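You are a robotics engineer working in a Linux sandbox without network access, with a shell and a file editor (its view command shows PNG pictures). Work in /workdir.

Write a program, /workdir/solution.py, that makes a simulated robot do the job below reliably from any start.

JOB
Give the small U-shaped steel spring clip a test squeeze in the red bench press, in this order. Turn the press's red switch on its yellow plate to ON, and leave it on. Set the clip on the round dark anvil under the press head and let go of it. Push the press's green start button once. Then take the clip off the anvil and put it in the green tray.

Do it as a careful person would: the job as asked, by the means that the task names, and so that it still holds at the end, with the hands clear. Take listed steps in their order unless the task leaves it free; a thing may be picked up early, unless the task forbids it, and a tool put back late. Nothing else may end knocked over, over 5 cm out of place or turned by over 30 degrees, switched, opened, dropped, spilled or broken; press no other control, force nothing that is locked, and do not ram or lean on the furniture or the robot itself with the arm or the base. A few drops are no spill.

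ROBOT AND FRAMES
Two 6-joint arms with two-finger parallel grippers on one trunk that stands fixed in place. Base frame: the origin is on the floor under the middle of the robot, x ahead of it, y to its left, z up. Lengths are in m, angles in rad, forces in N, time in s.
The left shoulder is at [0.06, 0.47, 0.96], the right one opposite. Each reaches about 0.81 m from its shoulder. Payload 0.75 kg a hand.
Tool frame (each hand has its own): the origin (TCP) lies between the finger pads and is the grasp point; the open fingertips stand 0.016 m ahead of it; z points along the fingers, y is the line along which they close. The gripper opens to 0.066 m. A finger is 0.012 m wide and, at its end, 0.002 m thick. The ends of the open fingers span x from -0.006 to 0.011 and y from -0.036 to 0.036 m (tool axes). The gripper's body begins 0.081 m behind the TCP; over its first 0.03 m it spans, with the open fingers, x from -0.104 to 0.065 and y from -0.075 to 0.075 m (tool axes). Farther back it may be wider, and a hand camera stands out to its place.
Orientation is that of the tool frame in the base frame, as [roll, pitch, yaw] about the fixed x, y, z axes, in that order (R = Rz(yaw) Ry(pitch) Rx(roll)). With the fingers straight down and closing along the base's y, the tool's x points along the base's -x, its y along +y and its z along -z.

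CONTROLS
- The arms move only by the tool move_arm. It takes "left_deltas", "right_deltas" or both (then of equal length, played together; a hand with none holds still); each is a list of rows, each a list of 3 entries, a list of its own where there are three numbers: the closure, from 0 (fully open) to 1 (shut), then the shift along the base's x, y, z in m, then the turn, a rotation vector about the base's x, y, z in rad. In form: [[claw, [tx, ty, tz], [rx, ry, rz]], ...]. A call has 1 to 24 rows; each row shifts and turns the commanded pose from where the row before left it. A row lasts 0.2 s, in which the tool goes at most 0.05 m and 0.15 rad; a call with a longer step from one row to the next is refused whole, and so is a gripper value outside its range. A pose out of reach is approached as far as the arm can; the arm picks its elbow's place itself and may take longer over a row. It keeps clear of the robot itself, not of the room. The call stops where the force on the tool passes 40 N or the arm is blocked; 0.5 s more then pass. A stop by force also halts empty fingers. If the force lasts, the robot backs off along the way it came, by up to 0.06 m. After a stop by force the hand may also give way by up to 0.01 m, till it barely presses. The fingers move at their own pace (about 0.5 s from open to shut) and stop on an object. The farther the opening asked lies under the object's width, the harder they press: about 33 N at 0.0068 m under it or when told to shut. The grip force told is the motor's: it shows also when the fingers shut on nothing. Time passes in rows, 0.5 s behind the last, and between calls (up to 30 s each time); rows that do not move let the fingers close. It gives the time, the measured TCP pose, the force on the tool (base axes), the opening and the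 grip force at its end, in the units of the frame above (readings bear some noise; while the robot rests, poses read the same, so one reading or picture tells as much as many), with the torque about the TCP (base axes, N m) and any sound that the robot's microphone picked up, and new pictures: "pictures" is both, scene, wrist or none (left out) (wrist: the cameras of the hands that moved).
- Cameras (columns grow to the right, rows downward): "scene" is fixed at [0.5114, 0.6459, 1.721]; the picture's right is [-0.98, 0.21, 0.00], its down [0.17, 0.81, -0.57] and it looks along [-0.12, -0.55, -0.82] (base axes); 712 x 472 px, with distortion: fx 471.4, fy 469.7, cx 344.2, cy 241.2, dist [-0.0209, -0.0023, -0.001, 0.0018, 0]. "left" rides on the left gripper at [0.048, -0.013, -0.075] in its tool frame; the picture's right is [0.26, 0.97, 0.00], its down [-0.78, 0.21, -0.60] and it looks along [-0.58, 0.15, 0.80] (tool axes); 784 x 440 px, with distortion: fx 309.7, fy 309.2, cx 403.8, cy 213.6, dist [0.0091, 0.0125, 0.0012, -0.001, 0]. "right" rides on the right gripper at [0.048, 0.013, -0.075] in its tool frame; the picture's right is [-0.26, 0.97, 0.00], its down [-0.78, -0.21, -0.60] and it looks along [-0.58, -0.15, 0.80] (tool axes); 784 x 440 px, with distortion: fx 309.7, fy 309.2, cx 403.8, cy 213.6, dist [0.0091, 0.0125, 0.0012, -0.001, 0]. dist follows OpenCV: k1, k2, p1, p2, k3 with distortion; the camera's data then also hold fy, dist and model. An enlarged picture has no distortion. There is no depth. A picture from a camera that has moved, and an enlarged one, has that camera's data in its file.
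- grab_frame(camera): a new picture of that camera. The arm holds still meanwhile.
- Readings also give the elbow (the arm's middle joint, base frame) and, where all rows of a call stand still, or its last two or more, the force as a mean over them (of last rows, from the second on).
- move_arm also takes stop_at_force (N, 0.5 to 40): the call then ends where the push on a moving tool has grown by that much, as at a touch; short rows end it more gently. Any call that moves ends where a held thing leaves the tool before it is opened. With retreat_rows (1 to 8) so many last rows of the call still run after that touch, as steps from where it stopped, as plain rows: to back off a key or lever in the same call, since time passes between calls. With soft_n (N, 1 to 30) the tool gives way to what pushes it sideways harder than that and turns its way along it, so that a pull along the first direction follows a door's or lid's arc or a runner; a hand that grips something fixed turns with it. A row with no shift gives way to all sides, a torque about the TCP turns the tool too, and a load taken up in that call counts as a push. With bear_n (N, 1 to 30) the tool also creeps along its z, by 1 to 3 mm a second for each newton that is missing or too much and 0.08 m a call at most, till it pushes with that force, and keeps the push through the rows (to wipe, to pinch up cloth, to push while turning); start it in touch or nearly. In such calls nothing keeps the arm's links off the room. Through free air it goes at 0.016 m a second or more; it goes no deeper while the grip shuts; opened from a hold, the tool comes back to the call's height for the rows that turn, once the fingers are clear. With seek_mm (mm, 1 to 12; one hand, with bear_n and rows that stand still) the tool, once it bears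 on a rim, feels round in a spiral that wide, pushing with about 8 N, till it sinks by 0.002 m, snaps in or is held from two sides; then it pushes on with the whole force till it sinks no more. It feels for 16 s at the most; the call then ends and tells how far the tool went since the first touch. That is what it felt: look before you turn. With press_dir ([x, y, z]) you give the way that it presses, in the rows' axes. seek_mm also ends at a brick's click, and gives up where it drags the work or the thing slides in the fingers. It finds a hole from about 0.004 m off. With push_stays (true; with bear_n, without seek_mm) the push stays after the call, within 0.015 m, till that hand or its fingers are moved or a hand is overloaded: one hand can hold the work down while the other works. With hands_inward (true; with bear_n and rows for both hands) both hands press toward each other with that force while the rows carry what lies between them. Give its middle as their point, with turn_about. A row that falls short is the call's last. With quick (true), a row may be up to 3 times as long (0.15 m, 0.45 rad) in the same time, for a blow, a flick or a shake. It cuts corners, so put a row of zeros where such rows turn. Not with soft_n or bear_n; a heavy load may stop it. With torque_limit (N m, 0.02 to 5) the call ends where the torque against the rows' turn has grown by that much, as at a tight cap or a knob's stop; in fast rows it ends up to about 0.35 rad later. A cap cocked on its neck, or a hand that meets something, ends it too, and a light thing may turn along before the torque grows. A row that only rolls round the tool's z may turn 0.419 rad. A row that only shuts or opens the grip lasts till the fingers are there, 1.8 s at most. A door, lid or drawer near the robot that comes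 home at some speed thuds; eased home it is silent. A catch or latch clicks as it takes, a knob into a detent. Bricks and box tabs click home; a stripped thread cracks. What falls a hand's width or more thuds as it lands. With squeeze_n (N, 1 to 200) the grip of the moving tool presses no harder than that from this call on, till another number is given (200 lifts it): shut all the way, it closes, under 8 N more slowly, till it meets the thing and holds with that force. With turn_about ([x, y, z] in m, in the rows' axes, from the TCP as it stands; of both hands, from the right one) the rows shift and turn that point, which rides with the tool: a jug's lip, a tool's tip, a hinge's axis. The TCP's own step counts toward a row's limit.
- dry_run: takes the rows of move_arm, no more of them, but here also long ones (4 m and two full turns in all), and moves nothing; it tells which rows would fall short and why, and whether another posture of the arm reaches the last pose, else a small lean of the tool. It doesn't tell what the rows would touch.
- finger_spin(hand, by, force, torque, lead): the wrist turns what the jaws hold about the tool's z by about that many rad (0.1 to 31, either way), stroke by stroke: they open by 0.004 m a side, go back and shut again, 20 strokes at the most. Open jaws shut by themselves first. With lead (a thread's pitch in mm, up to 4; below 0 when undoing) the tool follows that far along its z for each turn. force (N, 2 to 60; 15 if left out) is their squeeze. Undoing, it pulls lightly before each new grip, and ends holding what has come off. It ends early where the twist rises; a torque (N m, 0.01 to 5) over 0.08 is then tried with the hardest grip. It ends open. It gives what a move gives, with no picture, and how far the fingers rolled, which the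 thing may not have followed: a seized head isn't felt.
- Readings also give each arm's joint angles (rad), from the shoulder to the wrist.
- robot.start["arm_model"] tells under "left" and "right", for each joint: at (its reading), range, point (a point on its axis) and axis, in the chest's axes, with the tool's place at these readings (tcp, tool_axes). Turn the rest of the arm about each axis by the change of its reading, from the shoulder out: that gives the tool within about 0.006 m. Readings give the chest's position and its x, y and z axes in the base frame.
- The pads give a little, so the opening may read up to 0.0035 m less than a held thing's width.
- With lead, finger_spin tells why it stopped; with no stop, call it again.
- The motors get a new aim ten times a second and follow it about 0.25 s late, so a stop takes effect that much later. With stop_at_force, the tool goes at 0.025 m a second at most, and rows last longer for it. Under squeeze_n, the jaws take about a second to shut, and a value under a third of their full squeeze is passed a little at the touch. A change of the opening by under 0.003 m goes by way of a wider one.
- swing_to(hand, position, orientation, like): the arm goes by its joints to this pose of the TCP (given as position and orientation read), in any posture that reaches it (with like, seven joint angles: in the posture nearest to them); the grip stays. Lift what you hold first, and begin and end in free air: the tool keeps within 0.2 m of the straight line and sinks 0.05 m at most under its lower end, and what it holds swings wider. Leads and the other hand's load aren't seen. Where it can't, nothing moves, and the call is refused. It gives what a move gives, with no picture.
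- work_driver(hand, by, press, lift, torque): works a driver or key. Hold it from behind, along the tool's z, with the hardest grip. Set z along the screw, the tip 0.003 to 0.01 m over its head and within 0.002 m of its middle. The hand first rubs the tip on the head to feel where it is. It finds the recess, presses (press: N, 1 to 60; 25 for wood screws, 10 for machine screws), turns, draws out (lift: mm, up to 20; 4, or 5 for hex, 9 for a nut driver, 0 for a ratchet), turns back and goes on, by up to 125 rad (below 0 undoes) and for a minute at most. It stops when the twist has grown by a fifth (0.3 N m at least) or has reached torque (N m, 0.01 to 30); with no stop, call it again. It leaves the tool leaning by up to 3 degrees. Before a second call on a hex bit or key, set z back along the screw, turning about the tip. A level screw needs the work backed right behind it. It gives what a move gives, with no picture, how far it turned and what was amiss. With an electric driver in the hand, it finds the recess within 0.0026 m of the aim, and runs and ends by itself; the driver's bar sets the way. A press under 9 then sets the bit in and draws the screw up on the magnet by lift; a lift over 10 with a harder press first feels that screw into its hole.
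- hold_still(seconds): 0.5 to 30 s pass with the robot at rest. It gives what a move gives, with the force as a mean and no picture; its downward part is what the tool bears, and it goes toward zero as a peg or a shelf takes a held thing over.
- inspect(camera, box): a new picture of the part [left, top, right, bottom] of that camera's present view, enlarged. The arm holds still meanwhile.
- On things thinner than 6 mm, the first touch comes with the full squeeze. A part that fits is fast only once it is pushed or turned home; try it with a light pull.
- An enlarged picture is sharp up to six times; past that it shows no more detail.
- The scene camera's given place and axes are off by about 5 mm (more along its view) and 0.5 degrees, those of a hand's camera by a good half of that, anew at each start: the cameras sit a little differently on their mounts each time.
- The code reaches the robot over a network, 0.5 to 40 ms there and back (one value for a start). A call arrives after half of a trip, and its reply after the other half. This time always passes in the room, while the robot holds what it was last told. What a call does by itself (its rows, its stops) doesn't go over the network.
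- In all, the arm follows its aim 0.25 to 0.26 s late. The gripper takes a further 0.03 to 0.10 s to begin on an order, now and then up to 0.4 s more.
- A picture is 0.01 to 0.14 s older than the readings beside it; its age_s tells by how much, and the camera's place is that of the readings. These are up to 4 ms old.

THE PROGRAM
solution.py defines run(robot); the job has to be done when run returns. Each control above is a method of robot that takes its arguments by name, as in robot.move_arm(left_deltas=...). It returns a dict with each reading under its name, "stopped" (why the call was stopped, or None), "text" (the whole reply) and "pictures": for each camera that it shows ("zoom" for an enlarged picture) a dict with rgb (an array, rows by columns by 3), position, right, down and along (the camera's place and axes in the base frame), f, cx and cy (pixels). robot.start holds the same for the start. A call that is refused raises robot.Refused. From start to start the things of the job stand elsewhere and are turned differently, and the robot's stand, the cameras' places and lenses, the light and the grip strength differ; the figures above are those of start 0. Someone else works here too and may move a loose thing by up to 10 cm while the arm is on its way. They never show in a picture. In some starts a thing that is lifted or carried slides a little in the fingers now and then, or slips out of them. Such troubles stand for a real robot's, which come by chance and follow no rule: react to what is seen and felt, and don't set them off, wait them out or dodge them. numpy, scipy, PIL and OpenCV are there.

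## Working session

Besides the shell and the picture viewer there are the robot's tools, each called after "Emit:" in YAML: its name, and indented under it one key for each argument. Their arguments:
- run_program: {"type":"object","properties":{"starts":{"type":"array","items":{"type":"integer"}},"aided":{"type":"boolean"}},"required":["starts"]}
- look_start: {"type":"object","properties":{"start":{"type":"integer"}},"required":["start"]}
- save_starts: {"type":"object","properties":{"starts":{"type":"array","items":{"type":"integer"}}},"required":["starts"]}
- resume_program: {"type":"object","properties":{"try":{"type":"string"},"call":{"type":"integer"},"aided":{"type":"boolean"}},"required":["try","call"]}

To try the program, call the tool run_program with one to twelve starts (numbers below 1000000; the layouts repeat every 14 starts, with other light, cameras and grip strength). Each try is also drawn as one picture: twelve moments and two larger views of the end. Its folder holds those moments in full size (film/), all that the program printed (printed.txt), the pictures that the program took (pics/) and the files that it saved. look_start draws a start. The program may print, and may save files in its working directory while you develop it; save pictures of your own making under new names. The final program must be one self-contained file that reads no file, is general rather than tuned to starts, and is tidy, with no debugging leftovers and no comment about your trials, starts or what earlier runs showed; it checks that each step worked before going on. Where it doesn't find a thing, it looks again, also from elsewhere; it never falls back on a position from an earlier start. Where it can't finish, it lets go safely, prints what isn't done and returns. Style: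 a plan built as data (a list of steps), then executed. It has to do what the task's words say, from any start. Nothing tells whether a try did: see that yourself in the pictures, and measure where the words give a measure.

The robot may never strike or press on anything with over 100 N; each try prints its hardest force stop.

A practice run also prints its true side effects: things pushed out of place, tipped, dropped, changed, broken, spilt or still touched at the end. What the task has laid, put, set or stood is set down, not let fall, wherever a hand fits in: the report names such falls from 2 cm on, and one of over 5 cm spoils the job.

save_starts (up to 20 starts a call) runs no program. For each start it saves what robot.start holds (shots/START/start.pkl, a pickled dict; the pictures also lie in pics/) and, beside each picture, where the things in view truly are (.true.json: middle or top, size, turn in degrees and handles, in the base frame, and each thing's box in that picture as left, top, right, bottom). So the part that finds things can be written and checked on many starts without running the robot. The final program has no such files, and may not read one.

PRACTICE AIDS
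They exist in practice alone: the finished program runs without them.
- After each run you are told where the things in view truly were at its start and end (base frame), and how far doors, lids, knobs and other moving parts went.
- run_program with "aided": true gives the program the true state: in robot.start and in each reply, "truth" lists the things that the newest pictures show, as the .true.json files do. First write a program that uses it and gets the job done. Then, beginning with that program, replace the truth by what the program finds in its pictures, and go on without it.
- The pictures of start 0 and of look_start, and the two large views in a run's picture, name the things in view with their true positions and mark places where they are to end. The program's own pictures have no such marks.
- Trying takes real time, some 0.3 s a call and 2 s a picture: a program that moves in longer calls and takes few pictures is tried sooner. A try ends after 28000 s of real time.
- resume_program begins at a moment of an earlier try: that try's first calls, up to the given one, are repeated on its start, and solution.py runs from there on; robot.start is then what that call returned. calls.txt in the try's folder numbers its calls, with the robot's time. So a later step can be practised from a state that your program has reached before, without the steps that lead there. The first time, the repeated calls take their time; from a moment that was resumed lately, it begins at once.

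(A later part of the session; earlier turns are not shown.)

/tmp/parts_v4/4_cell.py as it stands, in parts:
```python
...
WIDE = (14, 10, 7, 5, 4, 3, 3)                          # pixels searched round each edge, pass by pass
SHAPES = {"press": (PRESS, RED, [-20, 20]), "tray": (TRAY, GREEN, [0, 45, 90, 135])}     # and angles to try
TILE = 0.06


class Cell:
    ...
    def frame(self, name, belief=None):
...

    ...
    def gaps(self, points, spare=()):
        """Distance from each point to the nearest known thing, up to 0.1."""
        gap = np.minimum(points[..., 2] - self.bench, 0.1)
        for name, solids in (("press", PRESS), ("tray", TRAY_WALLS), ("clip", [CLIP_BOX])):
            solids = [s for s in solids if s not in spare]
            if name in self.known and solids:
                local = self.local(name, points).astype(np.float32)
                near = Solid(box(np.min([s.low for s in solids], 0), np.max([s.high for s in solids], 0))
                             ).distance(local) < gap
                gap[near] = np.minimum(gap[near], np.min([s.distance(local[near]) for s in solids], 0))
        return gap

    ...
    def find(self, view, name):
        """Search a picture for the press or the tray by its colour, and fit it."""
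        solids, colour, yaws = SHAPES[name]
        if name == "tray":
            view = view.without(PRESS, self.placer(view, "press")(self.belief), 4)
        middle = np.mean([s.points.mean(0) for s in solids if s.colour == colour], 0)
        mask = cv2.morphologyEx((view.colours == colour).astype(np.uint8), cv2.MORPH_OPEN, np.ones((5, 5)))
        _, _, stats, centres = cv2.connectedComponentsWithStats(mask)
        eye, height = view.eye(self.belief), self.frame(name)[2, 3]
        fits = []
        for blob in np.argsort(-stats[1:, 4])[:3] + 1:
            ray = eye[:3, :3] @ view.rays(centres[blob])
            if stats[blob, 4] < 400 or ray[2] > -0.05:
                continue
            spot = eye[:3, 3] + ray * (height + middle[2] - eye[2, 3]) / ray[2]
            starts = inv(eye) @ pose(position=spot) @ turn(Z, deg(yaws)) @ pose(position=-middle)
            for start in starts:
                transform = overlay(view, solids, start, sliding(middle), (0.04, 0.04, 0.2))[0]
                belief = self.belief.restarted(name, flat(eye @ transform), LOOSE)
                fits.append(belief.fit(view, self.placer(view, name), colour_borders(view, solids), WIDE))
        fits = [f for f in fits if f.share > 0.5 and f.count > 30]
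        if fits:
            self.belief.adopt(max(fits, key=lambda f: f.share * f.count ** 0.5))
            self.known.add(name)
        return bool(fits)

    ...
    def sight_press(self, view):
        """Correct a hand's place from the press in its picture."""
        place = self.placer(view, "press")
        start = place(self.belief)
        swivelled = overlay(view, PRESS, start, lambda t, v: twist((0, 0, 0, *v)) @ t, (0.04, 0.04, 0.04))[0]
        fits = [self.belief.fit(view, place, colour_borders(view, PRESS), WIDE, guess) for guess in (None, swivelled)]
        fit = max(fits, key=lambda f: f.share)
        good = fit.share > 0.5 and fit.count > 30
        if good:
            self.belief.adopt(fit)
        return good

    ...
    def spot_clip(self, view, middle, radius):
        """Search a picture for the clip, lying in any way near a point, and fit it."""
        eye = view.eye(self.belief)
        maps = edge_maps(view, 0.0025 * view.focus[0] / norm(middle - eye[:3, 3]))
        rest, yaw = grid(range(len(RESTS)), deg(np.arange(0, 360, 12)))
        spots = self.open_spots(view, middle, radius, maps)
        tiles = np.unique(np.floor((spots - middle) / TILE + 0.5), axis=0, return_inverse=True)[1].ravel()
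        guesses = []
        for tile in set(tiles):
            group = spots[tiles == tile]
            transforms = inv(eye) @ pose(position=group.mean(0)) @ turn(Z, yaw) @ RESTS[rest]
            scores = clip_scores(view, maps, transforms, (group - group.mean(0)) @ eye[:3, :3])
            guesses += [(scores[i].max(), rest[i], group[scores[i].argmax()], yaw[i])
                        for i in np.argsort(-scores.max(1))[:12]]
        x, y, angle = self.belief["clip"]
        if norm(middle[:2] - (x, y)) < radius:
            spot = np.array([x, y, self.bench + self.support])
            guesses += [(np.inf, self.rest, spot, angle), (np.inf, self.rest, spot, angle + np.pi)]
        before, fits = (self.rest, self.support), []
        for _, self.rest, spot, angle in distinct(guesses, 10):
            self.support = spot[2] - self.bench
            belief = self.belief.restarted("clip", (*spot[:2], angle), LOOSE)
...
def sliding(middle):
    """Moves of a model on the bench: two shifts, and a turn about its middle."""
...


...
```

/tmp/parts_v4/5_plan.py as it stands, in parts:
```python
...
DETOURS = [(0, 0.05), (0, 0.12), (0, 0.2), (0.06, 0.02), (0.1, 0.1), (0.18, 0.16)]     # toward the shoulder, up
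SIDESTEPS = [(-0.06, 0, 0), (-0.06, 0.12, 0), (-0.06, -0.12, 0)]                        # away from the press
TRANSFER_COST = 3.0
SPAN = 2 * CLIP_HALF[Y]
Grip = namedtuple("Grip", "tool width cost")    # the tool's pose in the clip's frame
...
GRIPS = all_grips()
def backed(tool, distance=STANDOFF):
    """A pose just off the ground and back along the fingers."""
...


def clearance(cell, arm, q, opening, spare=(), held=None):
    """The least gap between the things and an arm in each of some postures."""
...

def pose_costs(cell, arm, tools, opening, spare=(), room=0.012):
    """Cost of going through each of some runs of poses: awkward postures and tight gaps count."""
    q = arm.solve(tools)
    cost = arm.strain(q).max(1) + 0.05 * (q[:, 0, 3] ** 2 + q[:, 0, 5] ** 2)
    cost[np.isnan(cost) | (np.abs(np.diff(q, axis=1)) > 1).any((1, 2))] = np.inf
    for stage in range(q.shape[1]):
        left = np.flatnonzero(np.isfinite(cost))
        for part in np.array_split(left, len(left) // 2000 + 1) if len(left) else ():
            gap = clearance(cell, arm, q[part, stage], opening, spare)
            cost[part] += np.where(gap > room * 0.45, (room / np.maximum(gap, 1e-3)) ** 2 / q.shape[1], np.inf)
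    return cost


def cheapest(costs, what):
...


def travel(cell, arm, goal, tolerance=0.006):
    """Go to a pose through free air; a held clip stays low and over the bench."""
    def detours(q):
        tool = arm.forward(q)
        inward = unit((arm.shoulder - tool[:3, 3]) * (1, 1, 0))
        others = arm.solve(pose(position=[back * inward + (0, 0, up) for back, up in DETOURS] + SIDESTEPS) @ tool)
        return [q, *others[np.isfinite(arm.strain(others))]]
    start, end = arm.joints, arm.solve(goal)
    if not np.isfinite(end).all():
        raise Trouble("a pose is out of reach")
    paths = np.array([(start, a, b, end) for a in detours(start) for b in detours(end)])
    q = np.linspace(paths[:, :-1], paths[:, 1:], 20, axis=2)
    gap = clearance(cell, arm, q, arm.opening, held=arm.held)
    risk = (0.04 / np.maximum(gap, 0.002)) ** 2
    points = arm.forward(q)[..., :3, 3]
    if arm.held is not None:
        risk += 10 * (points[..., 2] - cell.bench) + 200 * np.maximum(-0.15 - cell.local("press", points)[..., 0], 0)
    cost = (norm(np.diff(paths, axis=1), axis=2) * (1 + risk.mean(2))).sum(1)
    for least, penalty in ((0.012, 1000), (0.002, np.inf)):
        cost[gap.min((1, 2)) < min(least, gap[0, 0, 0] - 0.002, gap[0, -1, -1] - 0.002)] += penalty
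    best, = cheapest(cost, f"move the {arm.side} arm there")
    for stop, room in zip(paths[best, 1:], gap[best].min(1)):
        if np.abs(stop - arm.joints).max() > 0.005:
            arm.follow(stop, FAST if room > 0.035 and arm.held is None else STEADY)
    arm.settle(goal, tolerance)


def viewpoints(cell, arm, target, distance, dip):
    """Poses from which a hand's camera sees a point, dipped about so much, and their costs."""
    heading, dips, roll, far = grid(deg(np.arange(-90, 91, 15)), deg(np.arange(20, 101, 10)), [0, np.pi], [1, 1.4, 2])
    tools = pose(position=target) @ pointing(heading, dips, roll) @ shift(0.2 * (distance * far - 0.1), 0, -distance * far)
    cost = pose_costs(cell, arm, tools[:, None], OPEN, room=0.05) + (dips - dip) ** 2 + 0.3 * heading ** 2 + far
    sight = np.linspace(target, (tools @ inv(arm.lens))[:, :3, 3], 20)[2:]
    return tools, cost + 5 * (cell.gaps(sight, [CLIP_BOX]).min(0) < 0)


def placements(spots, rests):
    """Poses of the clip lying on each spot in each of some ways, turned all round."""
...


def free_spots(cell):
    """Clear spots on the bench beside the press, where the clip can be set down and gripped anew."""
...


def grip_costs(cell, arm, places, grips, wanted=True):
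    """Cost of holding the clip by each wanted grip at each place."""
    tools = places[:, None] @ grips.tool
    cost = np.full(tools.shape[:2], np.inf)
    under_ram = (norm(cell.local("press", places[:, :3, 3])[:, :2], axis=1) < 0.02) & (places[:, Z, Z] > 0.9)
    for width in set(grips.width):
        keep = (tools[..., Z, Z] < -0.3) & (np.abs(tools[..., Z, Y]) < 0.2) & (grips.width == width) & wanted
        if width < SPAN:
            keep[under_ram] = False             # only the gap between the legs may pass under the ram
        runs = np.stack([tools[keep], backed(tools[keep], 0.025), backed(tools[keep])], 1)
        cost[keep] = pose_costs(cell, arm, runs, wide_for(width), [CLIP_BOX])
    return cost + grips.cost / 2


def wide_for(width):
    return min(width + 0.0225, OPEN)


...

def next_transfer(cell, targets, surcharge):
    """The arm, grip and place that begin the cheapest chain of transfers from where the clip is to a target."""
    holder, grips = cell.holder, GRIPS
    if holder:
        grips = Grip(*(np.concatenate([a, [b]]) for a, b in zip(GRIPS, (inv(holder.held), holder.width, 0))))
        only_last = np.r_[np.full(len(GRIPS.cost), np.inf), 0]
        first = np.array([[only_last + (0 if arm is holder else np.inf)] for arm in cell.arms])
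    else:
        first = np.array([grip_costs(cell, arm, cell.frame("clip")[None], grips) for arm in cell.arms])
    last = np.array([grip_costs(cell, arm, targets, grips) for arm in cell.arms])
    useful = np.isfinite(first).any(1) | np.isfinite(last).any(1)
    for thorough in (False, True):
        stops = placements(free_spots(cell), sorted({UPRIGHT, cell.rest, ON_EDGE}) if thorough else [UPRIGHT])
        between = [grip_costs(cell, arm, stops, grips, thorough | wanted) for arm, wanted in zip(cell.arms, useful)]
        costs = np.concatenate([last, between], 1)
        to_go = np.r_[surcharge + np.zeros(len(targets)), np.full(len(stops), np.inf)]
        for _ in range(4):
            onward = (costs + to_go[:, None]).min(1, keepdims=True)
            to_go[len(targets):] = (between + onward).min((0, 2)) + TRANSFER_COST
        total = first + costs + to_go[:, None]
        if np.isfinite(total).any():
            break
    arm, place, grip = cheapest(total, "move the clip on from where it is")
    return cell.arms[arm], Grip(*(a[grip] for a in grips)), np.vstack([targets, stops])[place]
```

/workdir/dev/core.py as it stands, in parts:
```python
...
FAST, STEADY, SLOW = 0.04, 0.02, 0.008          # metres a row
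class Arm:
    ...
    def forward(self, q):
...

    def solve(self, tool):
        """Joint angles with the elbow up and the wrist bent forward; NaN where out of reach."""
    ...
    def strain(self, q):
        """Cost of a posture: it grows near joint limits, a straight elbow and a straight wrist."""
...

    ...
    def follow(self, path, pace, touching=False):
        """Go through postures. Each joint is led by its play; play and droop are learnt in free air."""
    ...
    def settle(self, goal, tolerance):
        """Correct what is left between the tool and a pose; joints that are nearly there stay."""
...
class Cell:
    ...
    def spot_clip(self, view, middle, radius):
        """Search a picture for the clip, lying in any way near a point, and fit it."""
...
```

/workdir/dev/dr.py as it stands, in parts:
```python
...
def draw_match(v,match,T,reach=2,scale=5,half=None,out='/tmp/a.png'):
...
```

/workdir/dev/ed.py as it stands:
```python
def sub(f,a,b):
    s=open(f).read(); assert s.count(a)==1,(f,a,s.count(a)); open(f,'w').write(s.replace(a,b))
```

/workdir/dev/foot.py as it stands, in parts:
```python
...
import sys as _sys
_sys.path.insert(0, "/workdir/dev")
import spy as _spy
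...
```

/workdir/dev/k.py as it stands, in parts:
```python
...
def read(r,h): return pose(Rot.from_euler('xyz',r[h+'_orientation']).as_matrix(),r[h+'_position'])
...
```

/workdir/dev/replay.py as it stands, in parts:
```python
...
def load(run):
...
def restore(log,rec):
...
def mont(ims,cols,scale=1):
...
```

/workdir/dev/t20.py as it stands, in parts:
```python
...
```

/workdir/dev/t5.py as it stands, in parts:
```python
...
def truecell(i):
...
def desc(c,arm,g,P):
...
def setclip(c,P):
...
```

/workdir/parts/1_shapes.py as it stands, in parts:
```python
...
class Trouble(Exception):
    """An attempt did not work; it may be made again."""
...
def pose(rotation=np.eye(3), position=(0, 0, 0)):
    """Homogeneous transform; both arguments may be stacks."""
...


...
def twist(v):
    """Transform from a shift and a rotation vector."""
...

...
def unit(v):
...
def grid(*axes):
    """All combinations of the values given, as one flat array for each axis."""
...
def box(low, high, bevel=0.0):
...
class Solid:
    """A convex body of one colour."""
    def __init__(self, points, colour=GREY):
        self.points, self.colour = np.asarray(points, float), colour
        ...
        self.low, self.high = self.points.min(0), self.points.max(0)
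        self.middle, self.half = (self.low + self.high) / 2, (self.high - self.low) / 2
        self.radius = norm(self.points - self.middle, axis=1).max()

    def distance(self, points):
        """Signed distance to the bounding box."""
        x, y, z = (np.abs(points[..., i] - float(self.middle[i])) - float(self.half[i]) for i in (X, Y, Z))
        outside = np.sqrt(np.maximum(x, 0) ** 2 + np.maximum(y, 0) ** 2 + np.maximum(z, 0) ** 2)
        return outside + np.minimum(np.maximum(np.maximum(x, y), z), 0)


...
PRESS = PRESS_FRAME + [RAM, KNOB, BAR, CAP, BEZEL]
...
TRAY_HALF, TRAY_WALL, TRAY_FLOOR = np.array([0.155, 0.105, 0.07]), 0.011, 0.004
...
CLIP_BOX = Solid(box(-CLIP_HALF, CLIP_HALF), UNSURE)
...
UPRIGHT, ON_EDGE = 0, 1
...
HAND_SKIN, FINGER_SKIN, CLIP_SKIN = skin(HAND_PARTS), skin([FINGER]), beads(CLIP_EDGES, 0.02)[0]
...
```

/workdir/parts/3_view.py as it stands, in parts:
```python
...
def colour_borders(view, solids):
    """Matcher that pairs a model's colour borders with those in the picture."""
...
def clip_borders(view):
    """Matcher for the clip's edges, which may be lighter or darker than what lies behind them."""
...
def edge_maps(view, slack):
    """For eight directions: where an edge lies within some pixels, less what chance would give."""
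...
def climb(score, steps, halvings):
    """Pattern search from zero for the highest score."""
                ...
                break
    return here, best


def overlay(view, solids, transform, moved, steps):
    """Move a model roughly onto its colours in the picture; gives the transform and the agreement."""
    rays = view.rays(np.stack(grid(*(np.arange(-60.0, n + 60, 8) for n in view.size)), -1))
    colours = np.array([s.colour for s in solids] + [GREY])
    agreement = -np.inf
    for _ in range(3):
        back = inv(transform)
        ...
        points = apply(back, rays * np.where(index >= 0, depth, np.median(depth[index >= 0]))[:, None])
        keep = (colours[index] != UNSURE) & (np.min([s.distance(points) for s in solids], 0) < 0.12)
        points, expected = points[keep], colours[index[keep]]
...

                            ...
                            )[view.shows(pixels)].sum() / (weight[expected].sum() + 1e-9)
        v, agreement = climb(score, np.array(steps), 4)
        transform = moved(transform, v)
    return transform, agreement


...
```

```bash
cd /workdir && cat > /tmp/e.py <<'E'
import sys; sys.path.insert(0,'/workdir/dev')
from ed import sub
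f='parts/4_cell.py'
sub(f,'''        start = place(self.belief)
        swivelled = overlay(view, PRESS, start, lambda t, v: twist((0, 0, 0, *v)) @ t, (0.04, 0.04, 0.04))[0]
        fits = [self.belief.fit(view, place, colour_borders(view, PRESS), WIDE, guess) for guess in (None, swivelled)]
        fit = max(fits, key=lambda f: f.share)
''','''        fit = self.belief.fit(view, place, colour_borders(view, PRESS), WIDE)
        if fit.share < 0.7:
            guess = overlay(view, PRESS, place(self.belief), lambda t, v: twist((0, 0, 0, *v)) @ t, [0.04] * 3)
            fit = max(fit, self.belief.fit(view, place, colour_borders(view, PRESS), WIDE, guess), key=lambda f: f.share)
''')
sub(f,'''sliding(middle), (0.04, 0.04, 0.2))[0]''','''sliding(middle), (0.04, 0.04, 0.2))''')
sub(f,'''/ TILE + 0.5)''','''/ (0.4 * distance) + 0.5)''')
sub(f,'''TILE = 0.06
''','')
sub(f,'''        maps = edge_maps(view, 0.0025 * view.focus[0] / norm(middle - eye[:3, 3]))
''','''        distance = norm(middle - eye[:3, 3])
        maps = edge_maps(view, 0.0025 * view.focus[0] / distance)
''')
sub(f,'''np.argsort(-scores.max(1))[:12]]''','''np.argsort(-scores.max(1))[:24]]''')
f='parts/3_view.py'
sub(f,'''    """Move a model roughly onto its colours in the picture; gives the transform and the agreement."""''','''    """Move a model roughly onto its colours in the picture."""''')
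sub(f,'''    agreement = -np.inf
''','')
sub(f,'''        v, agreement = climb(score, np.array(steps), 4)
        transform = moved(transform, v)
    return transform, agreement
''','''        transform = moved(transform, climb(score, np.array(steps), 4))
    return transform
''')
sub(f,'''    return here, best
''','''    return here
''')
E
python3 /tmp/e.py && bash dev/build.sh foot.py && python3 dev/t20.py 2>&1 | cut -c1-150 | head -28
```

```text
View 54 3.6 [0.05, 0.06, 0.04, 0.03, 0.03, 0.04, 0.04, 0.06, 0.07, 0.08, 0.07, 0.08, 0.06, 0.06]
find 3 1.3 [0.44, 0.41, 0.43]
clip 14 12.5 [1.32, 0.51, 0.65, 0.66, 0.75, 1.02, 1.03, 1.0, 0.76, 1.06, 1.0, 0.89, 0.92, 0.95]
press 27 3.5 [0.09, 0.09, 0.1, 0.11, 0.07, 0.06, 0.08, 0.07, 0.04, 0.09, 0.37, 0.11, 0.12, 0.13]
lens 19 1.9 [0.04, 0.08, 0.09, 0.05, 0.07, 0.06, 0.06, 0.06, 0.12, 0.13, 0.13, 0.13, 0.13, 0.13]
held 8 4.9 [0.61, 0.63, 0.65, 0.66, 0.51, 0.64, 0.63, 0.63]
         2875023 function calls (2865435 primitive calls) in 25.524 seconds

   Ordered by: internal time
   List reduced from 374 to 14 due to restriction <14>

   ncalls  tottime  percall  cumtime  percall filename:lineno(function)
       22    2.749    0.125    6.344    0.288 /workdir/dev/core.py:606(clip_scores)
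    94644    1.565    0.000    1.565    0.000 {method 'reduce' of 'numpy.ufunc' objects}
    16660    1.127    0.000    1.127    0.000 {built-in method numpy._core._multiarray_umath.c_einsum}
     4440    1.000    0.000    4.941    0.001 /workdir/dev/core.py:555(clip_outline)
       72    0.891    0.012    0.891    0.012 {method 'partition' of 'numpy.ndarray' objects}
     1832    0.865    0.000    0.865    0.000 /workdir/dev/core.py:585(sharpness)
    16276    0.832    0.000    0.832    0.000 /workdir/dev/core.py:447(pixels)
      334    0.822    0.002   12.084    0.036 /workdir/dev/core.py:690(fit)
    19094    0.752    0.000    0.867    0.000 /workdir/dev/core.py:71(apply)
      195    0.686    0.004    0.686    0.004 {GaussianBlur}
      464    0.668    0.001    0.668    0.001 {blur}
     2537    0.652    0.000    0.652    0.000 {remap}
      495    0.623    0.001    1.410    0.003 /workdir/dev/core.py:138(first_hit)
     2088    0.510    0.000    1.852    0.001 /workdir/dev/core.py:488(strongest)
```

```bash
cd /workdir && cat > /tmp/e.py <<'E'
import sys; sys.path.insert(0,'/workdir/dev')
from ed import sub
f='parts/1_shapes.py'
sub(f,'''        self.middle, self.half = (self.low + self.high) / 2, (self.high - self.low) / 2
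        self.radius = norm(self.points - self.middle, axis=1).max()

    def distance(self, points):
        """Signed distance to the bounding box."""
        x, y, z = (np.abs(points[..., i] - float(self.middle[i])) - float(self.half[i]) for i in (X, Y, Z))
        outside = np.sqrt(np.maximum(x, 0) ** 2 + np.maximum(y, 0) ** 2 + np.maximum(z, 0) ** 2)
        return outside + np.minimum(np.maximum(np.maximum(x, y), z), 0)
''','''        self.middle = (self.low + self.high) / 2
        self.radius = norm(self.points - self.middle, axis=1).max()


def box_distance(solids, points):
    """Signed distance to the bounding box of some solids."""
    low, high = np.min([s.low for s in solids], 0).tolist(), np.max([s.high for s in solids], 0).tolist()
    x, y, z = (np.maximum(low[i] - points[..., i], points[..., i] - high[i]) for i in (X, Y, Z))
    outside = np.sqrt(np.maximum(x, 0) ** 2 + np.maximum(y, 0) ** 2 + np.maximum(z, 0) ** 2)
    return outside + np.minimum(np.maximum(np.maximum(x, y), z), 0)
''')
f='parts/3_view.py'
sub(f,'''(np.min([s.distance(points) for s in solids], 0) < 0.12)''','''(np.min([box_distance([s], points) for s in solids], 0) < 0.12)''')
f='parts/4_cell.py'
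sub(f,'''                near = Solid(box(np.min([s.low for s in solids], 0), np.max([s.high for s in solids], 0))
                             ).distance(local) < gap
                gap[near] = np.minimum(gap[near], np.min([s.distance(local[near]) for s in solids], 0))
''','''                near = box_distance(solids, local) < gap
                local = np.asfortranarray(local[near])
                gap[near] = np.minimum(gap[near], np.min([box_distance([s], local) for s in solids], 0))
''')
f='parts/5_plan.py'
sub(f,'''def pose_costs(cell, arm, tools, opening, spare=(), room=0.012):
    """Cost of going through each of some runs of poses: awkward postures and tight gaps count."""
    q = arm.solve(tools)
    cost = arm.strain(q).max(1) + 0.05 * (q[:, 0, 3] ** 2 + q[:, 0, 5] ** 2)
    cost[np.isnan(cost) | (np.abs(np.diff(q, axis=1)) > 1).any((1, 2))] = np.inf
    for stage in range(q.shape[1]):
        left = np.flatnonzero(np.isfinite(cost))
        for part in np.array_split(left, len(left) // 2000 + 1) if len(left) else ():
            gap = clearance(cell, arm, q[part, stage], opening, spare)
            cost[part] += np.where(gap > room * 0.45, (room / np.maximum(gap, 1e-3)) ** 2 / q.shape[1], np.inf)
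    return cost
''','''def posture_costs(arm, q):
    """Cost of going through each of some runs of postures."""
    cost = arm.strain(q).max(1) + 0.05 * (q[:, 0, 3] ** 2 + q[:, 0, 5] ** 2)
    return np.where(np.isnan(cost) | (np.abs(np.diff(q, axis=1)) > 1).any((1, 2)), np.inf, cost)


def pose_costs(cell, arm, tools, opening, spare=(), room=0.012):
    """Cost of going through each of some runs of poses: awkward postures and tight gaps count."""
    q = arm.solve(tools)
    cost = posture_costs(arm, q)
    for stage in range(q.shape[1]):
        left = np.isfinite(cost)
        gap = clearance(cell, arm, q[left, stage], opening, spare)
        cost[left] += np.where(gap > room * 0.45, (room / np.maximum(gap, 1e-3)) ** 2 / q.shape[1], np.inf)
    return cost
''')
s=open(f).read()
a=s.index('def travel('); b=s.index('def viewpoints(')
s=s[:a]+'''def leg(cell, arm, a, b):
    """The cost of going from one posture to another, and the gaps on the way. A held clip is to stay low."""
    q = np.linspace(a, b, 20)
    gap = clearance(cell, arm, q, arm.opening, held=arm.held)
    risk = (0.04 / np.maximum(gap, 0.002)) ** 2
    if arm.held is not None:
        points = arm.forward(q)[:, :3, 3]
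        risk += 10 * (points[:, Z] - cell.bench) + 200 * np.maximum(-0.15 - cell.local("press", points)[:, X], 0)
    return norm(b - a) * (1 + risk.mean()), gap


def travel(cell, arm, goal, tolerance=0.006):
    """Go to a pose through free air, by way of up to two other postures."""
    def detours(q):
        tool = arm.forward(q)
        inward = unit((arm.shoulder - tool[:3, 3]) * (1, 1, 0))
        others = arm.solve(pose(position=[back * inward + (0, 0, up) for back, up in DETOURS] + SIDESTEPS) @ tool)
        return [q, *others[np.isfinite(arm.strain(others))]]
    start, end = arm.joints, arm.solve(goal)
    if not np.isfinite(end).all():
        raise Trouble("a pose is out of reach")
    at_ends = clearance(cell, arm, np.array([start, end]), arm.opening, held=arm.held).min() - 0.002
    firsts = [(q, leg(cell, arm, start, q)) for q in detours(start)]
    lasts = [(q, leg(cell, arm, q, end)) for q in detours(end)]
    least, route = np.inf, []
    for (a, first), (b, last) in itertools.product(firsts, lasts):
        if first[0] + norm(b - a) + last[0] < least:
            costs, gaps = zip(first, leg(cell, arm, a, b), last)
            cost = sum(costs) + (1000 if np.min(gaps) < min(0.012, at_ends) else 0)
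            if cost < least and np.min(gaps) >= min(0.002, at_ends):
                least, route = cost, zip((start, a, b), (a, b, end), gaps)
    cheapest(least, f"move the {arm.side} arm there")
    for a, b, gap in route:
        if np.abs(b - a).max() > 0.005:
            arm.follow(b, FAST if gap.min() > 0.035 and arm.held is None else STEADY)
    arm.settle(goal, tolerance)


'''+s[b:]
a=s.index('def grip_costs('); b=s.index('def wide_for(')
s=s[:a]+'''def holds(cell, places, grips):
    """The ways to hold the clip at some places: rows of side, place and grip, and their postures' costs."""
    upward = np.einsum("pi,gij->pgj", places[:, Z], grips.tool)
    under_ram = (norm(cell.local("press", places[:, :3, 3])[:, :2], axis=1) < 0.02) & (places[:, Z, Z] > 0.9)
    barred = under_ram[:, None] & (grips.width < SPAN)          # only the gap between the legs passes under the ram
    place, grip = np.nonzero((upward[..., Z] < -0.3) & (np.abs(upward[..., Y]) < 0.2) & ~barred)
    tools = (places[place] @ grips.tool[grip])[:, None]
    costs = np.array([posture_costs(arm, arm.solve(tools)) for arm in cell.arms])
    side, index = np.nonzero(np.isfinite(costs))
    return side, place[index], grip[index], costs[side, index]


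'''+s[b:]
a=s.index('def next_transfer(')
s=s[:a]+'''def next_transfer(cell, targets, surcharge):
    """The arm, grip and place that begin the cheapest chain of transfers from where the clip is to a target.

    Places, and arms with a grip, are the nodes of a graph. Gaps are worked out along its best chains only."""
    holder, grips = cell.holder, GRIPS
    stops = placements(free_spots(cell), sorted({UPRIGHT, ON_EDGE, cell.rest}))
    places = np.vstack([targets, stops] + ([] if holder else [cell.frame("clip")[None]]))
    if holder:
        grips = Grip(*(np.concatenate([[a], b]) for a, b in zip((inv(holder.held), holder.width, 0), GRIPS)))
    side, place, grip, cost = holds(cell, places, grips)
    hand, nodes = len(places) + 2 * grip + side, len(places) + 2 * len(grips.cost)
    start = len(places) + cell.arms.index(holder) if holder else len(places) - 1
    tolls = np.r_[surcharge, TRANSFER_COST * np.where(stops[:, Z, Z] > 0.9, 0.5, 1.5), 0][place] + grips.cost[grip] / 2
    cost, unchecked = cost + tolls + USUAL_GAP_COST, np.ones(len(cost), bool)
    while True:
        graph = csr_matrix((cost, (place, hand)), (nodes, nodes))
        so_far = dijkstra(graph, False, start)
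        to_go, onward, _ = dijkstra(graph, False, range(len(targets)), return_predecessors=True, min_only=True)
        cheapest(to_go[start], "move the clip on from where it is")
        chain = cost + np.minimum(so_far[place] + to_go[hand], so_far[hand] + to_go[place])
        chain[~unchecked] = np.inf
        if chain.min() > to_go[start] + 1e-6:
            break
        batch = np.argsort(chain)[:min(200, np.isfinite(chain).sum())]
        for k, width in set(zip(side[batch], grips.width[grip[batch]])):
            some = batch[(side[batch] == k) & (grips.width[grip[batch]] == width)]
            tools = places[place[some]] @ grips.tool[grip[some]]
            runs = np.stack([tools, backed(tools, 0.025), backed(tools)], 1)
            cost[some] = tolls[some] + pose_costs(cell, cell.arms[k], runs, wide_for(width), [CLIP_BOX])
        unchecked[batch] = False
    first = start if holder else onward[start]
    grip, side = divmod(first - len(places), 2)
    return cell.arms[side], Grip(*(a[grip] for a in grips)), places[onward[first]]
'''
s=s.replace('TRANSFER_COST = 3.0\n','TRANSFER_COST, USUAL_GAP_COST = 3.0, 0.3\n')
open(f,'w').write(s)
E
python3 /tmp/e.py && bash dev/build.sh foot.py && cat > dev/t22.py <<'E'
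from t5 import *
import cProfile,pstats
sys.path.insert(0,'/tmp'); import core_old
pr=cProfile.Profile(); print(len(HAND_SKIN),len(FINGER_SKIN))
for i in (map(int,sys.argv[1:]) if len(sys.argv)>1 else range(14)):
    c=truecell(i); print('start',i,c.belief['press'][:2]*100,len(free_spots(c)))
    anv=placements(np.zeros((1,3)),[UPRIGHT]); tr=placements(np.stack(grid([-0.08,-.04,0,.04,0.08],[-0.035,0,0.035],[TRAY_FLOOR]),-1),[UPRIGHT])
    for tg,su in ((c.frame('press')@anv,np.abs(anv[:,1,0])),(c.frame('tray')@tr,5*norm(tr[:,:2,3],axis=1))):
        for k in range(5):
            t=time.process_time(); th=time.thread_time(); pr.enable()
            try: arm,g,P=next_transfer(c,tg,su)
            except Trouble as e: print('  ',e); setclip(c,tg[0]); break
            pr.disable(); print('  ',desc(c,arm,g,P),'t %.1f %.1f'%(time.process_time()-t,time.thread_time()-th)); setclip(c,P)
            if (np.abs(tg-P).max((1,2))<1e-6).any(): break
pstats.Stats(pr).sort_stats('tottime').print_stats(8)
E
python3 dev/t22.py 0 1 4 9 10 | cut -c1-150
```

```text
200 101
start 0 [ 51. -17.] 6
   l w44 k0.0 (0.45,0.05) h -83 d 75 U s0.0 c24 -> (0.39,0.03) h  -0 d 75 U s0.0 c24 t 0.4 0.4
   r w44 k0.0 (0.38,0.03) h  -0 d 25 U s0.0 c12 -> (0.50,-0.17) h  -0 d 25 U s0.0 c12 t 0.3 0.3
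   r w44 k0.0 (0.50,-0.17) h  -0 d 25 U s0.0 c12 -> (0.38,0.03) h  -0 d 25 U s0.0 c12 t 0.8 0.8
   l w44 k0.0 (0.39,0.03) h  -0 d 75 U s0.0 c24 -> (0.64,0.29) h -19 d 75 U s0.0 c28 t 0.4 0.4
start 1 [41. -2.] 6
   l w44 k0.0 (0.33,0.19) h-140 d 25 U s0.0 c12 -> (0.40,-0.02) h  -0 d 25 U s0.0 c12 t 0.3 0.3
   l w44 k0.0 (0.40,-0.02) h  -0 d 25 U s0.0 c12 -> (0.60,0.46) h -57 d 25 U s0.0 c16 t 0.5 0.5
start 4 [ 41. -22.] 6
   l w44 k0.0 (0.38,0.01) h -67 d 75 U s0.0 c24 -> (0.29,0.16) h -75 d 75 U s0.0 c24 t 0.7 0.7
   r w44 k0.0 (0.29,0.15) h 105 d 25 U s0.0 c12 -> (0.40,-0.22) h   0 d 25 U s0.0 c12 t 0.3 0.3
   r w44 k0.0 (0.40,-0.22) h   0 d 25 U s0.0 c12 -> (0.29,0.15) h 105 d 25 U s0.0 c12 t 1.0 1.0
   l w44 k0.0 (0.29,0.16) h -75 d 75 U s0.0 c24 -> (0.58,0.25) h -17 d 75 U s0.0 c28 t 0.5 0.5
start 9 [ 51. -12.] 6
   l w44 k0.0 (0.46,0.08) h -48 d 75 U s0.0 c24 -> (0.39,0.08) h  15 d 75 U s0.0 c24 t 0.4 0.4
   r w44 k0.0 (0.38,0.08) h  15 d 25 U s0.0 c12 -> (0.50,-0.12) h  -0 d 25 U s0.0 c12 t 0.2 0.2
   r w44 k0.0 (0.50,-0.12) h  -0 d 25 U s0.0 c12 -> (0.38,0.08) h  15 d 25 U s0.0 c12 t 0.6 0.6
   l w44 k0.0 (0.39,0.08) h  15 d 45 U s0.0 c24 -> (0.73,0.32) h -34 d 45 U s0.2 c22 t 0.4 0.4
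start 10 [ 51. -22.] 6
   l w44 k0.0 (0.38,0.18) h -69 d 75 U s0.0 c24 -> (0.39,0.04) h   0 d 75 U s0.0 c24 t 0.7 0.7
   r w44 k0.0 (0.38,0.04) h   0 d 25 U s0.0 c12 -> (0.50,-0.22) h   0 d 25 U s0.1 c12 t 0.3 0.3
   r w44 k0.0 (0.50,-0.22) h   0 d 25 U s0.1 c12 -> (0.38,-0.02) h -15 d 25 U s0.0 c12 t 1.0 1.0
   l w44 k0.0 (0.39,-0.02) h -15 d 45 U s0.0 c24 -> (0.75,0.30) h -24 d 45 U s0.6 c13 t 0.5 0.5
         572304 function calls (572256 primitive calls) in 9.093 seconds

   Ordered by: internal time
   List reduced from 240 to 8 due to restriction <8>

   ncalls  tottime  percall  cumtime  percall filename:lineno(function)
      109    1.227    0.011    2.202    0.020 /workdir/dev/core.py:304(solve)
    29570    0.910    0.000    0.910    0.000 {method 'reduce' of 'numpy.ufunc' objects}
    12825    0.867    0.000    1.997    0.000 /workdir/dev/core.py:132(box_distance)
       18    0.786    0.044    0.786    0.044 {built-in method numpy._core._multiarray_umath.c_einsum}
     2807    0.743    0.000    0.842    0.000 /workdir/dev/core.py:45(turn)
     1878    0.651    0.000    0.665    0.000 /workdir/dev/core.py:71(apply)
    51300    0.594    0.000    0.594    0.000 /workdir/dev/core.py:135(<genexpr>)
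      675    0.408    0.001    3.577    0.005 /workdir/dev/core.py:775(gaps)
```

```bash
cd /workdir && echo far true; grep -h "clip #.* None True" runs/01[3-8]_*/log.txt | grep -v "^ *[0-9]\{4\}" | awk '{print $9"/"$10"/"$11}' | tr '\n' ' '; echo; echo hand20; grep -h "clip #.* \(left\|right\) " runs/015_start20/log.txt | awk '{print $7,$9"/"$10"/"$11}' | sort -k2 -r | head -12 | tr '\n' ' '; echo; echo hand others lowest;  grep -H "clip #.* \(left\|right\) " runs/01[34]_*/log.txt runs/015_start2[1-9]/log.txt runs/015_start3*/log.txt | sed 's/: */ /; s/runs.//; s/.log.txt//' | awk '{print $11,$10,$12,$8,$1,$6}' | sort | head -24
```

```text
far true
0.71/0.81/175 0.85/0.87/180 0.48/0.72/152 0.56/0.77/150 0.90/0.86/197 1.09/0.95/196 0.84/0.90/169 0.83/0.90/167 0.39/0.62/180 0.90/0.87/192 0.72/0.81/175 1.01/0.97/179 0.69/0.92/134 0.75/0.95/136 0.61/0.73/181 0.90/0.89/183 0.87/0.88/184 1.06/0.96/190 0.55/0.80/139 0.66/0.91/130 0.82/0.84/188 0.95/0.90/190 0.65/0.86/141 0.73/0.87/155 0.61/0.75/171 0.79/0.86/172 0.67/0.90/134 0.70/0.93/132 0.69/0.81/169 0.76/0.83/175 0.95/0.90/191 1.02/0.94/188 0.47/0.64/191 0.46/0.64/190 0.57/0.73/171 0.70/0.81/171 0.75/0.82/180 1.03/0.96/184 0.89/0.91/175 0.92/0.93/174 0.70/0.76/195 0.95/0.89/195 0.60/0.79/154 0.67/0.82/158 0.95/0.90/190 0.93/0.89/189 0.56/0.79/141 0.70/0.88/146 0.56/0.79/141 0.66/0.86/145 0.73/0.80/183 0.86/0.86/185 0.47/0.68/166 0.48/0.71/154 
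hand20
True 0.30/0.64/127 True 0.27/0.62/124 True 0.26/0.61/127 True 0.25/0.61/122 False 0.23/0.72/74 False 0.22/0.58/120 False 0.19/0.60/99 False 0.18/0.59/91 False 0.18/0.55/121 False 0.18/0.55/119 False 0.15/0.53/116 False 0.14/0.53/108 
hand others lowest
0.54 0.24 175 False 015_start22 #16
0.57 0.26 150 True 015_start21 #14
0.58 0.32 178 True 015_start31 #14
0.59 0.35 188 True 014_start4 #17
0.61 0.41 191 True 015_start31 #9
0.66 0.32 121 True 014_start11 #31
0.66 0.44 172 True 015_start31 #18
0.67 0.52 193 True 013_start3 #12
0.68 0.53 191 True 015_start29 #13
0.68 0.55 195 True 013_start6 #13
0.69 0.48 165 True 013_start2 #15
0.69 0.50 171 True 014_start9 #10
0.69 0.53 182 True 015_start31 #10
0.69 0.54 188 True 015_start31 #25
0.70 0.34 111 True 013_start7 #14
0.70 0.51 170 True 014_start13 #20
0.70 0.55 184 True 014_start4 #16
0.70 0.56 185 True 014_start13 #30
0.71 0.49 159 True 014_start8 #32
0.71 0.54 171 True 014_start11 #11
0.71 0.55 178 True 015_start27 #20
0.71 0.56 184 True 014_start9 #26
0.71 0.58 187 True 015_start25 #28
0.71 0.60 192 True 013_start2 #25
```

```bash
cd /workdir && grep -h "clip #.* True" runs/015_start20/log.txt | cut -c1-150 | head -20; grep -h "clip #16" runs/015_start22/log.txt; python3 dev/replay.py 015_start22:16 015_start21:14
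```

```text
2194 c175 821.0 clip #65 right True q 0.25 0.61 122 rest 3 err [ 302.  -493.2    0.8] yaw 14.9 (true [-152.  197.  -79.] 81.0 tilt 0) t3.8
5220 c563 2634.3 clip #221 right True q 0.30 0.64 127 rest 3 err [ 289.8 -492.6    0.8] yaw 14.6 (true [-152.  197.  -79.] 81.0 tilt 0) t3.7
5486 c594 2796.4 clip #238 right True q 0.27 0.62 124 rest 4 err [ 290.6 -493.9    0.8] yaw -165.2 (true [-152.  197.  -79.] 81.0 tilt 0) t6.8
5756 c625 2966.2 clip #255 right True q 0.26 0.61 127 rest 3 err [ 288.  -493.8    0.8] yaw 14.7 (true [-152.  197.  -79.] 81.0 tilt 0) t5.3
 358 c55  118.7 clip #16 right False q 0.24 0.54 175 rest 0  t2.4
16 clip True grain 1.4 [445.4 126.1  30.1]
14 clip True grain 1.2 [559.2 -56.3  69.7]
```

View /tmp/v.png

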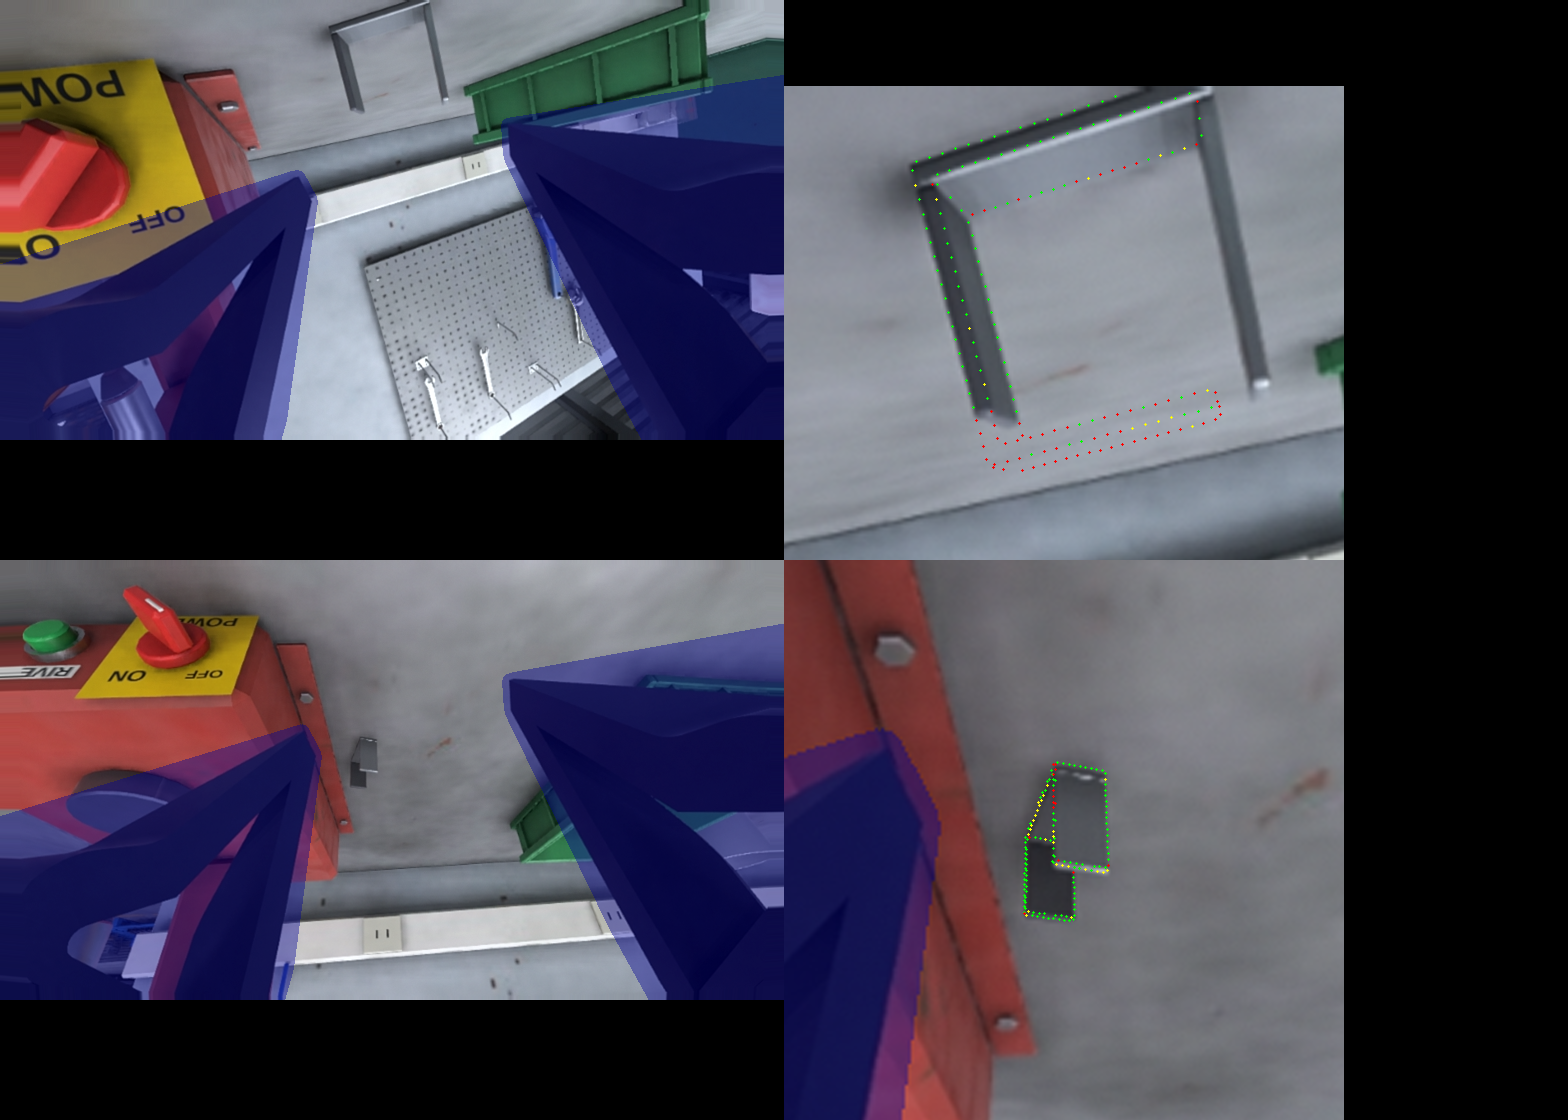

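```bash
cd /workdir && grep -B22 -A12 "clip #16" runs/015_start22/log.txt | grep -v "move_arm.*\] $" | cut -c1-190; cat > /tmp/a.py <<'E'
import sys; sys.path.insert(0,'/workdir/dev')
from replay import *
log=load('015_start22'); rec=[r for r in log['recs'] if r['no']==16 and r['kind']=='clip'][0]
c,v,arm=restore(log,rec); old=core.fit_clip; ims=[]
def fc(b,*a):
    f=old(b,*a); k=copy.copy(b); k.mean=f.mean; print(c.rest,b['clip']*[1e3,1e3,57.3],'->',k['clip']*[1e3,1e3,57.3],'%.2f %d'%(f.share,f.count),'bench %.1f'%(1e3*k['bench'][0]),np.degrees(k['right']))
    if len(ims)<4: ims.append(draw_match(v,clip_borders(v),a[1](b),2,3,280,None)); ims.append(draw_match(v,clip_borders(v),a[1](k),2,3,280,None))
    return f
core.fit_clip=fc
c.spot_clip(v,*rec['args'][:2]); mont(ims,2)
E
python3 /tmp/a.py
```

```text
 244 c43   86.0    touch err [ 0.   0.3 -0.2 -0.3  0.   0.1] [ 0.8  0.4 -1.9] {'er switch': 90.0, 'rt button': -0.0, 'ivet snap': 0.0}
 254 c46   90.9 press #13 False ['0.94/16', '0.00/35'] moved [0. 0. 0.] [0. 0. 0.] dq [ 0.3  0.3 -0.5 -2.6 -0.9  0.9] lens [-1.  -0.4  3.8] t2.6
 259 c46   90.9 clip #13 left True q 0.47 0.77 129 rest 0 err [-1.2  3.5  0. ] yaw -0.2 (true [-120.  198.  -79.] 30.0 tilt 0) t5.1
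 262 c47   90.9 tray [612.9 489.6  63.6] ['0.98/94'] t3.4
 313 c47   90.9 PLAN right w44 (0.44,0.13,0.89) h30 d25 q[ 66  54  57 -76  34  91] -> (0.56,-0.07,0.99) h0 d25 q[ 51  37  69 -71  48  90] tot 1.9 t50.5
 313 c47   90.9 == pick
 313 c47   90.9 travel left (0.24,0.47,1.17) h0 d90 q[  0 -29  96   0 113   0]
 326 c49  108.3   settled [-0.6  0.5  1. ] [ 0.2 -0.1  0. ]
 326 c49  108.3 travel right (0.36,-0.11,1.11) h15 d50 q[ 61   3  85 -31  65  53]
 333 c51  113.1   settled [ 2.3 -2.4  1.8] [ 0.3 -0.1 -0.2]
 339 c52  113.1 press #15 True ['0.91/369', '0.91/369'] moved [12.2 -2.2 -5.9] [-1.5  0.6 -0.4] dq [-1.   0.8 -0.1  0.2  0.7 -0.8] lens [-0.5  1.7 -4.5] t2.6
 339 c52  113.1 travel right (0.38,0.10,0.93) h30 d25 q[ 71  40  77 -84  37 103]
 351 c54  118.7   settled [1.1 2.  2. ] [ 0.2  0.1 -0.1]
 355 c55  118.7 press #16 True ['0.89/131', '0.89/131'] moved [ 1.9 -0.   4.2] [ 0.3 -0.2 -0.2] dq [-1.2  0.5 -0.2  0.3  0.8 -0.9] lens [-0.5  1.7 -4.6] t2.4
 358 c55  118.7 clip #16 right False q 0.24 0.54 175 rest 0  t2.4
 358 c55  118.7 PRINT Trouble, trying to set the clip on the anvil: the clip is not where it should be.
 358 c55  118.7 == recover
 358 c55  118.7 ===== set the clip on the anvil
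 361 c56  118.7 tray [609.4 485.   63.4] ['0.98/94'] t2.7
 361 c56  118.7 == locate_clip
 361 c56  118.7 travel right (0.24,-0.47,1.17) h0 d90 q[  0 -29  96   0 113   0]
 368 c59  127.8   settled [1.5 0.6 0.8] [ 0.1 -1.  -0.4]
 386 c60  127.8 clip #18 None True q 0.69 0.81 169 rest 0 err [-0.2  1.8  0. ] yaw 0.3 (true [-120.  198.  -79.] 30.0 tilt 0) t16.8
 392 c61  127.8 clip #19 None True q 0.76 0.83 175 rest 0 err [-0.3  2.   0. ] yaw 0.4 (true [-120.  198.  -79.] 30.0 tilt 0) t1.5
0 [444.3 129.9  29.5] -> [442.7 129.4  32.5] 0.51 174 bench 858.4 [-1.2  0.5 -0.2  0.3  0.8 -1. ]
0 [444.3 129.9 209.5] -> [442.7 129.4 212.4] 0.49 174 bench 858.4 [-1.2  0.5 -0.2  0.3  0.8 -1. ]
0 [447.3 126.9  12. ] -> [447.2 126.   14.6] 0.45 190 bench 858.4 [-1.2  0.5 -0.2  0.3  0.8 -0.9]
5 [450.3 129.9 204. ] -> [449.8 130.  208.5] 0.34 175 bench 858.4 [-1.2  0.5 -0.2  0.3  0.8 -0.9]
4 [447.3 129.9 204. ] -> [444.7 128.1 209.2] 0.54 175 bench 858.3 [-1.2  0.4 -0.2  0.3  0.8 -0.9]
0 [447.3 126.9 180. ] -> [446.3 127.  184.8] 0.43 202 bench 858.4 [-1.2  0.4 -0.2  0.3  0.8 -0.9]
3 [447.3 129.9  24. ] -> [450.1 131.8  28.4] 0.42 183 bench 858.2 [-1.1  0.4 -0.2  0.4  0.8 -0.8]
0 [447.3 126.9  48. ] -> [446.2 127.4  43.3] 0.45 191 bench 858.4 [-1.2  0.5 -0.2  0.3  0.8 -0.9]
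4 [447.3 126.9  24. ] -> [445.4 126.1  30.1] 0.58 180 bench 858.3 [-1.2  0.5 -0.2  0.3  0.8 -0.9]
0 [447.3 126.9 348. ] -> [449.9 128.6 355.6] 0.40 199 bench 858.2 [-1.1  0.4 -0.2  0.4  0.9 -0.7]
```

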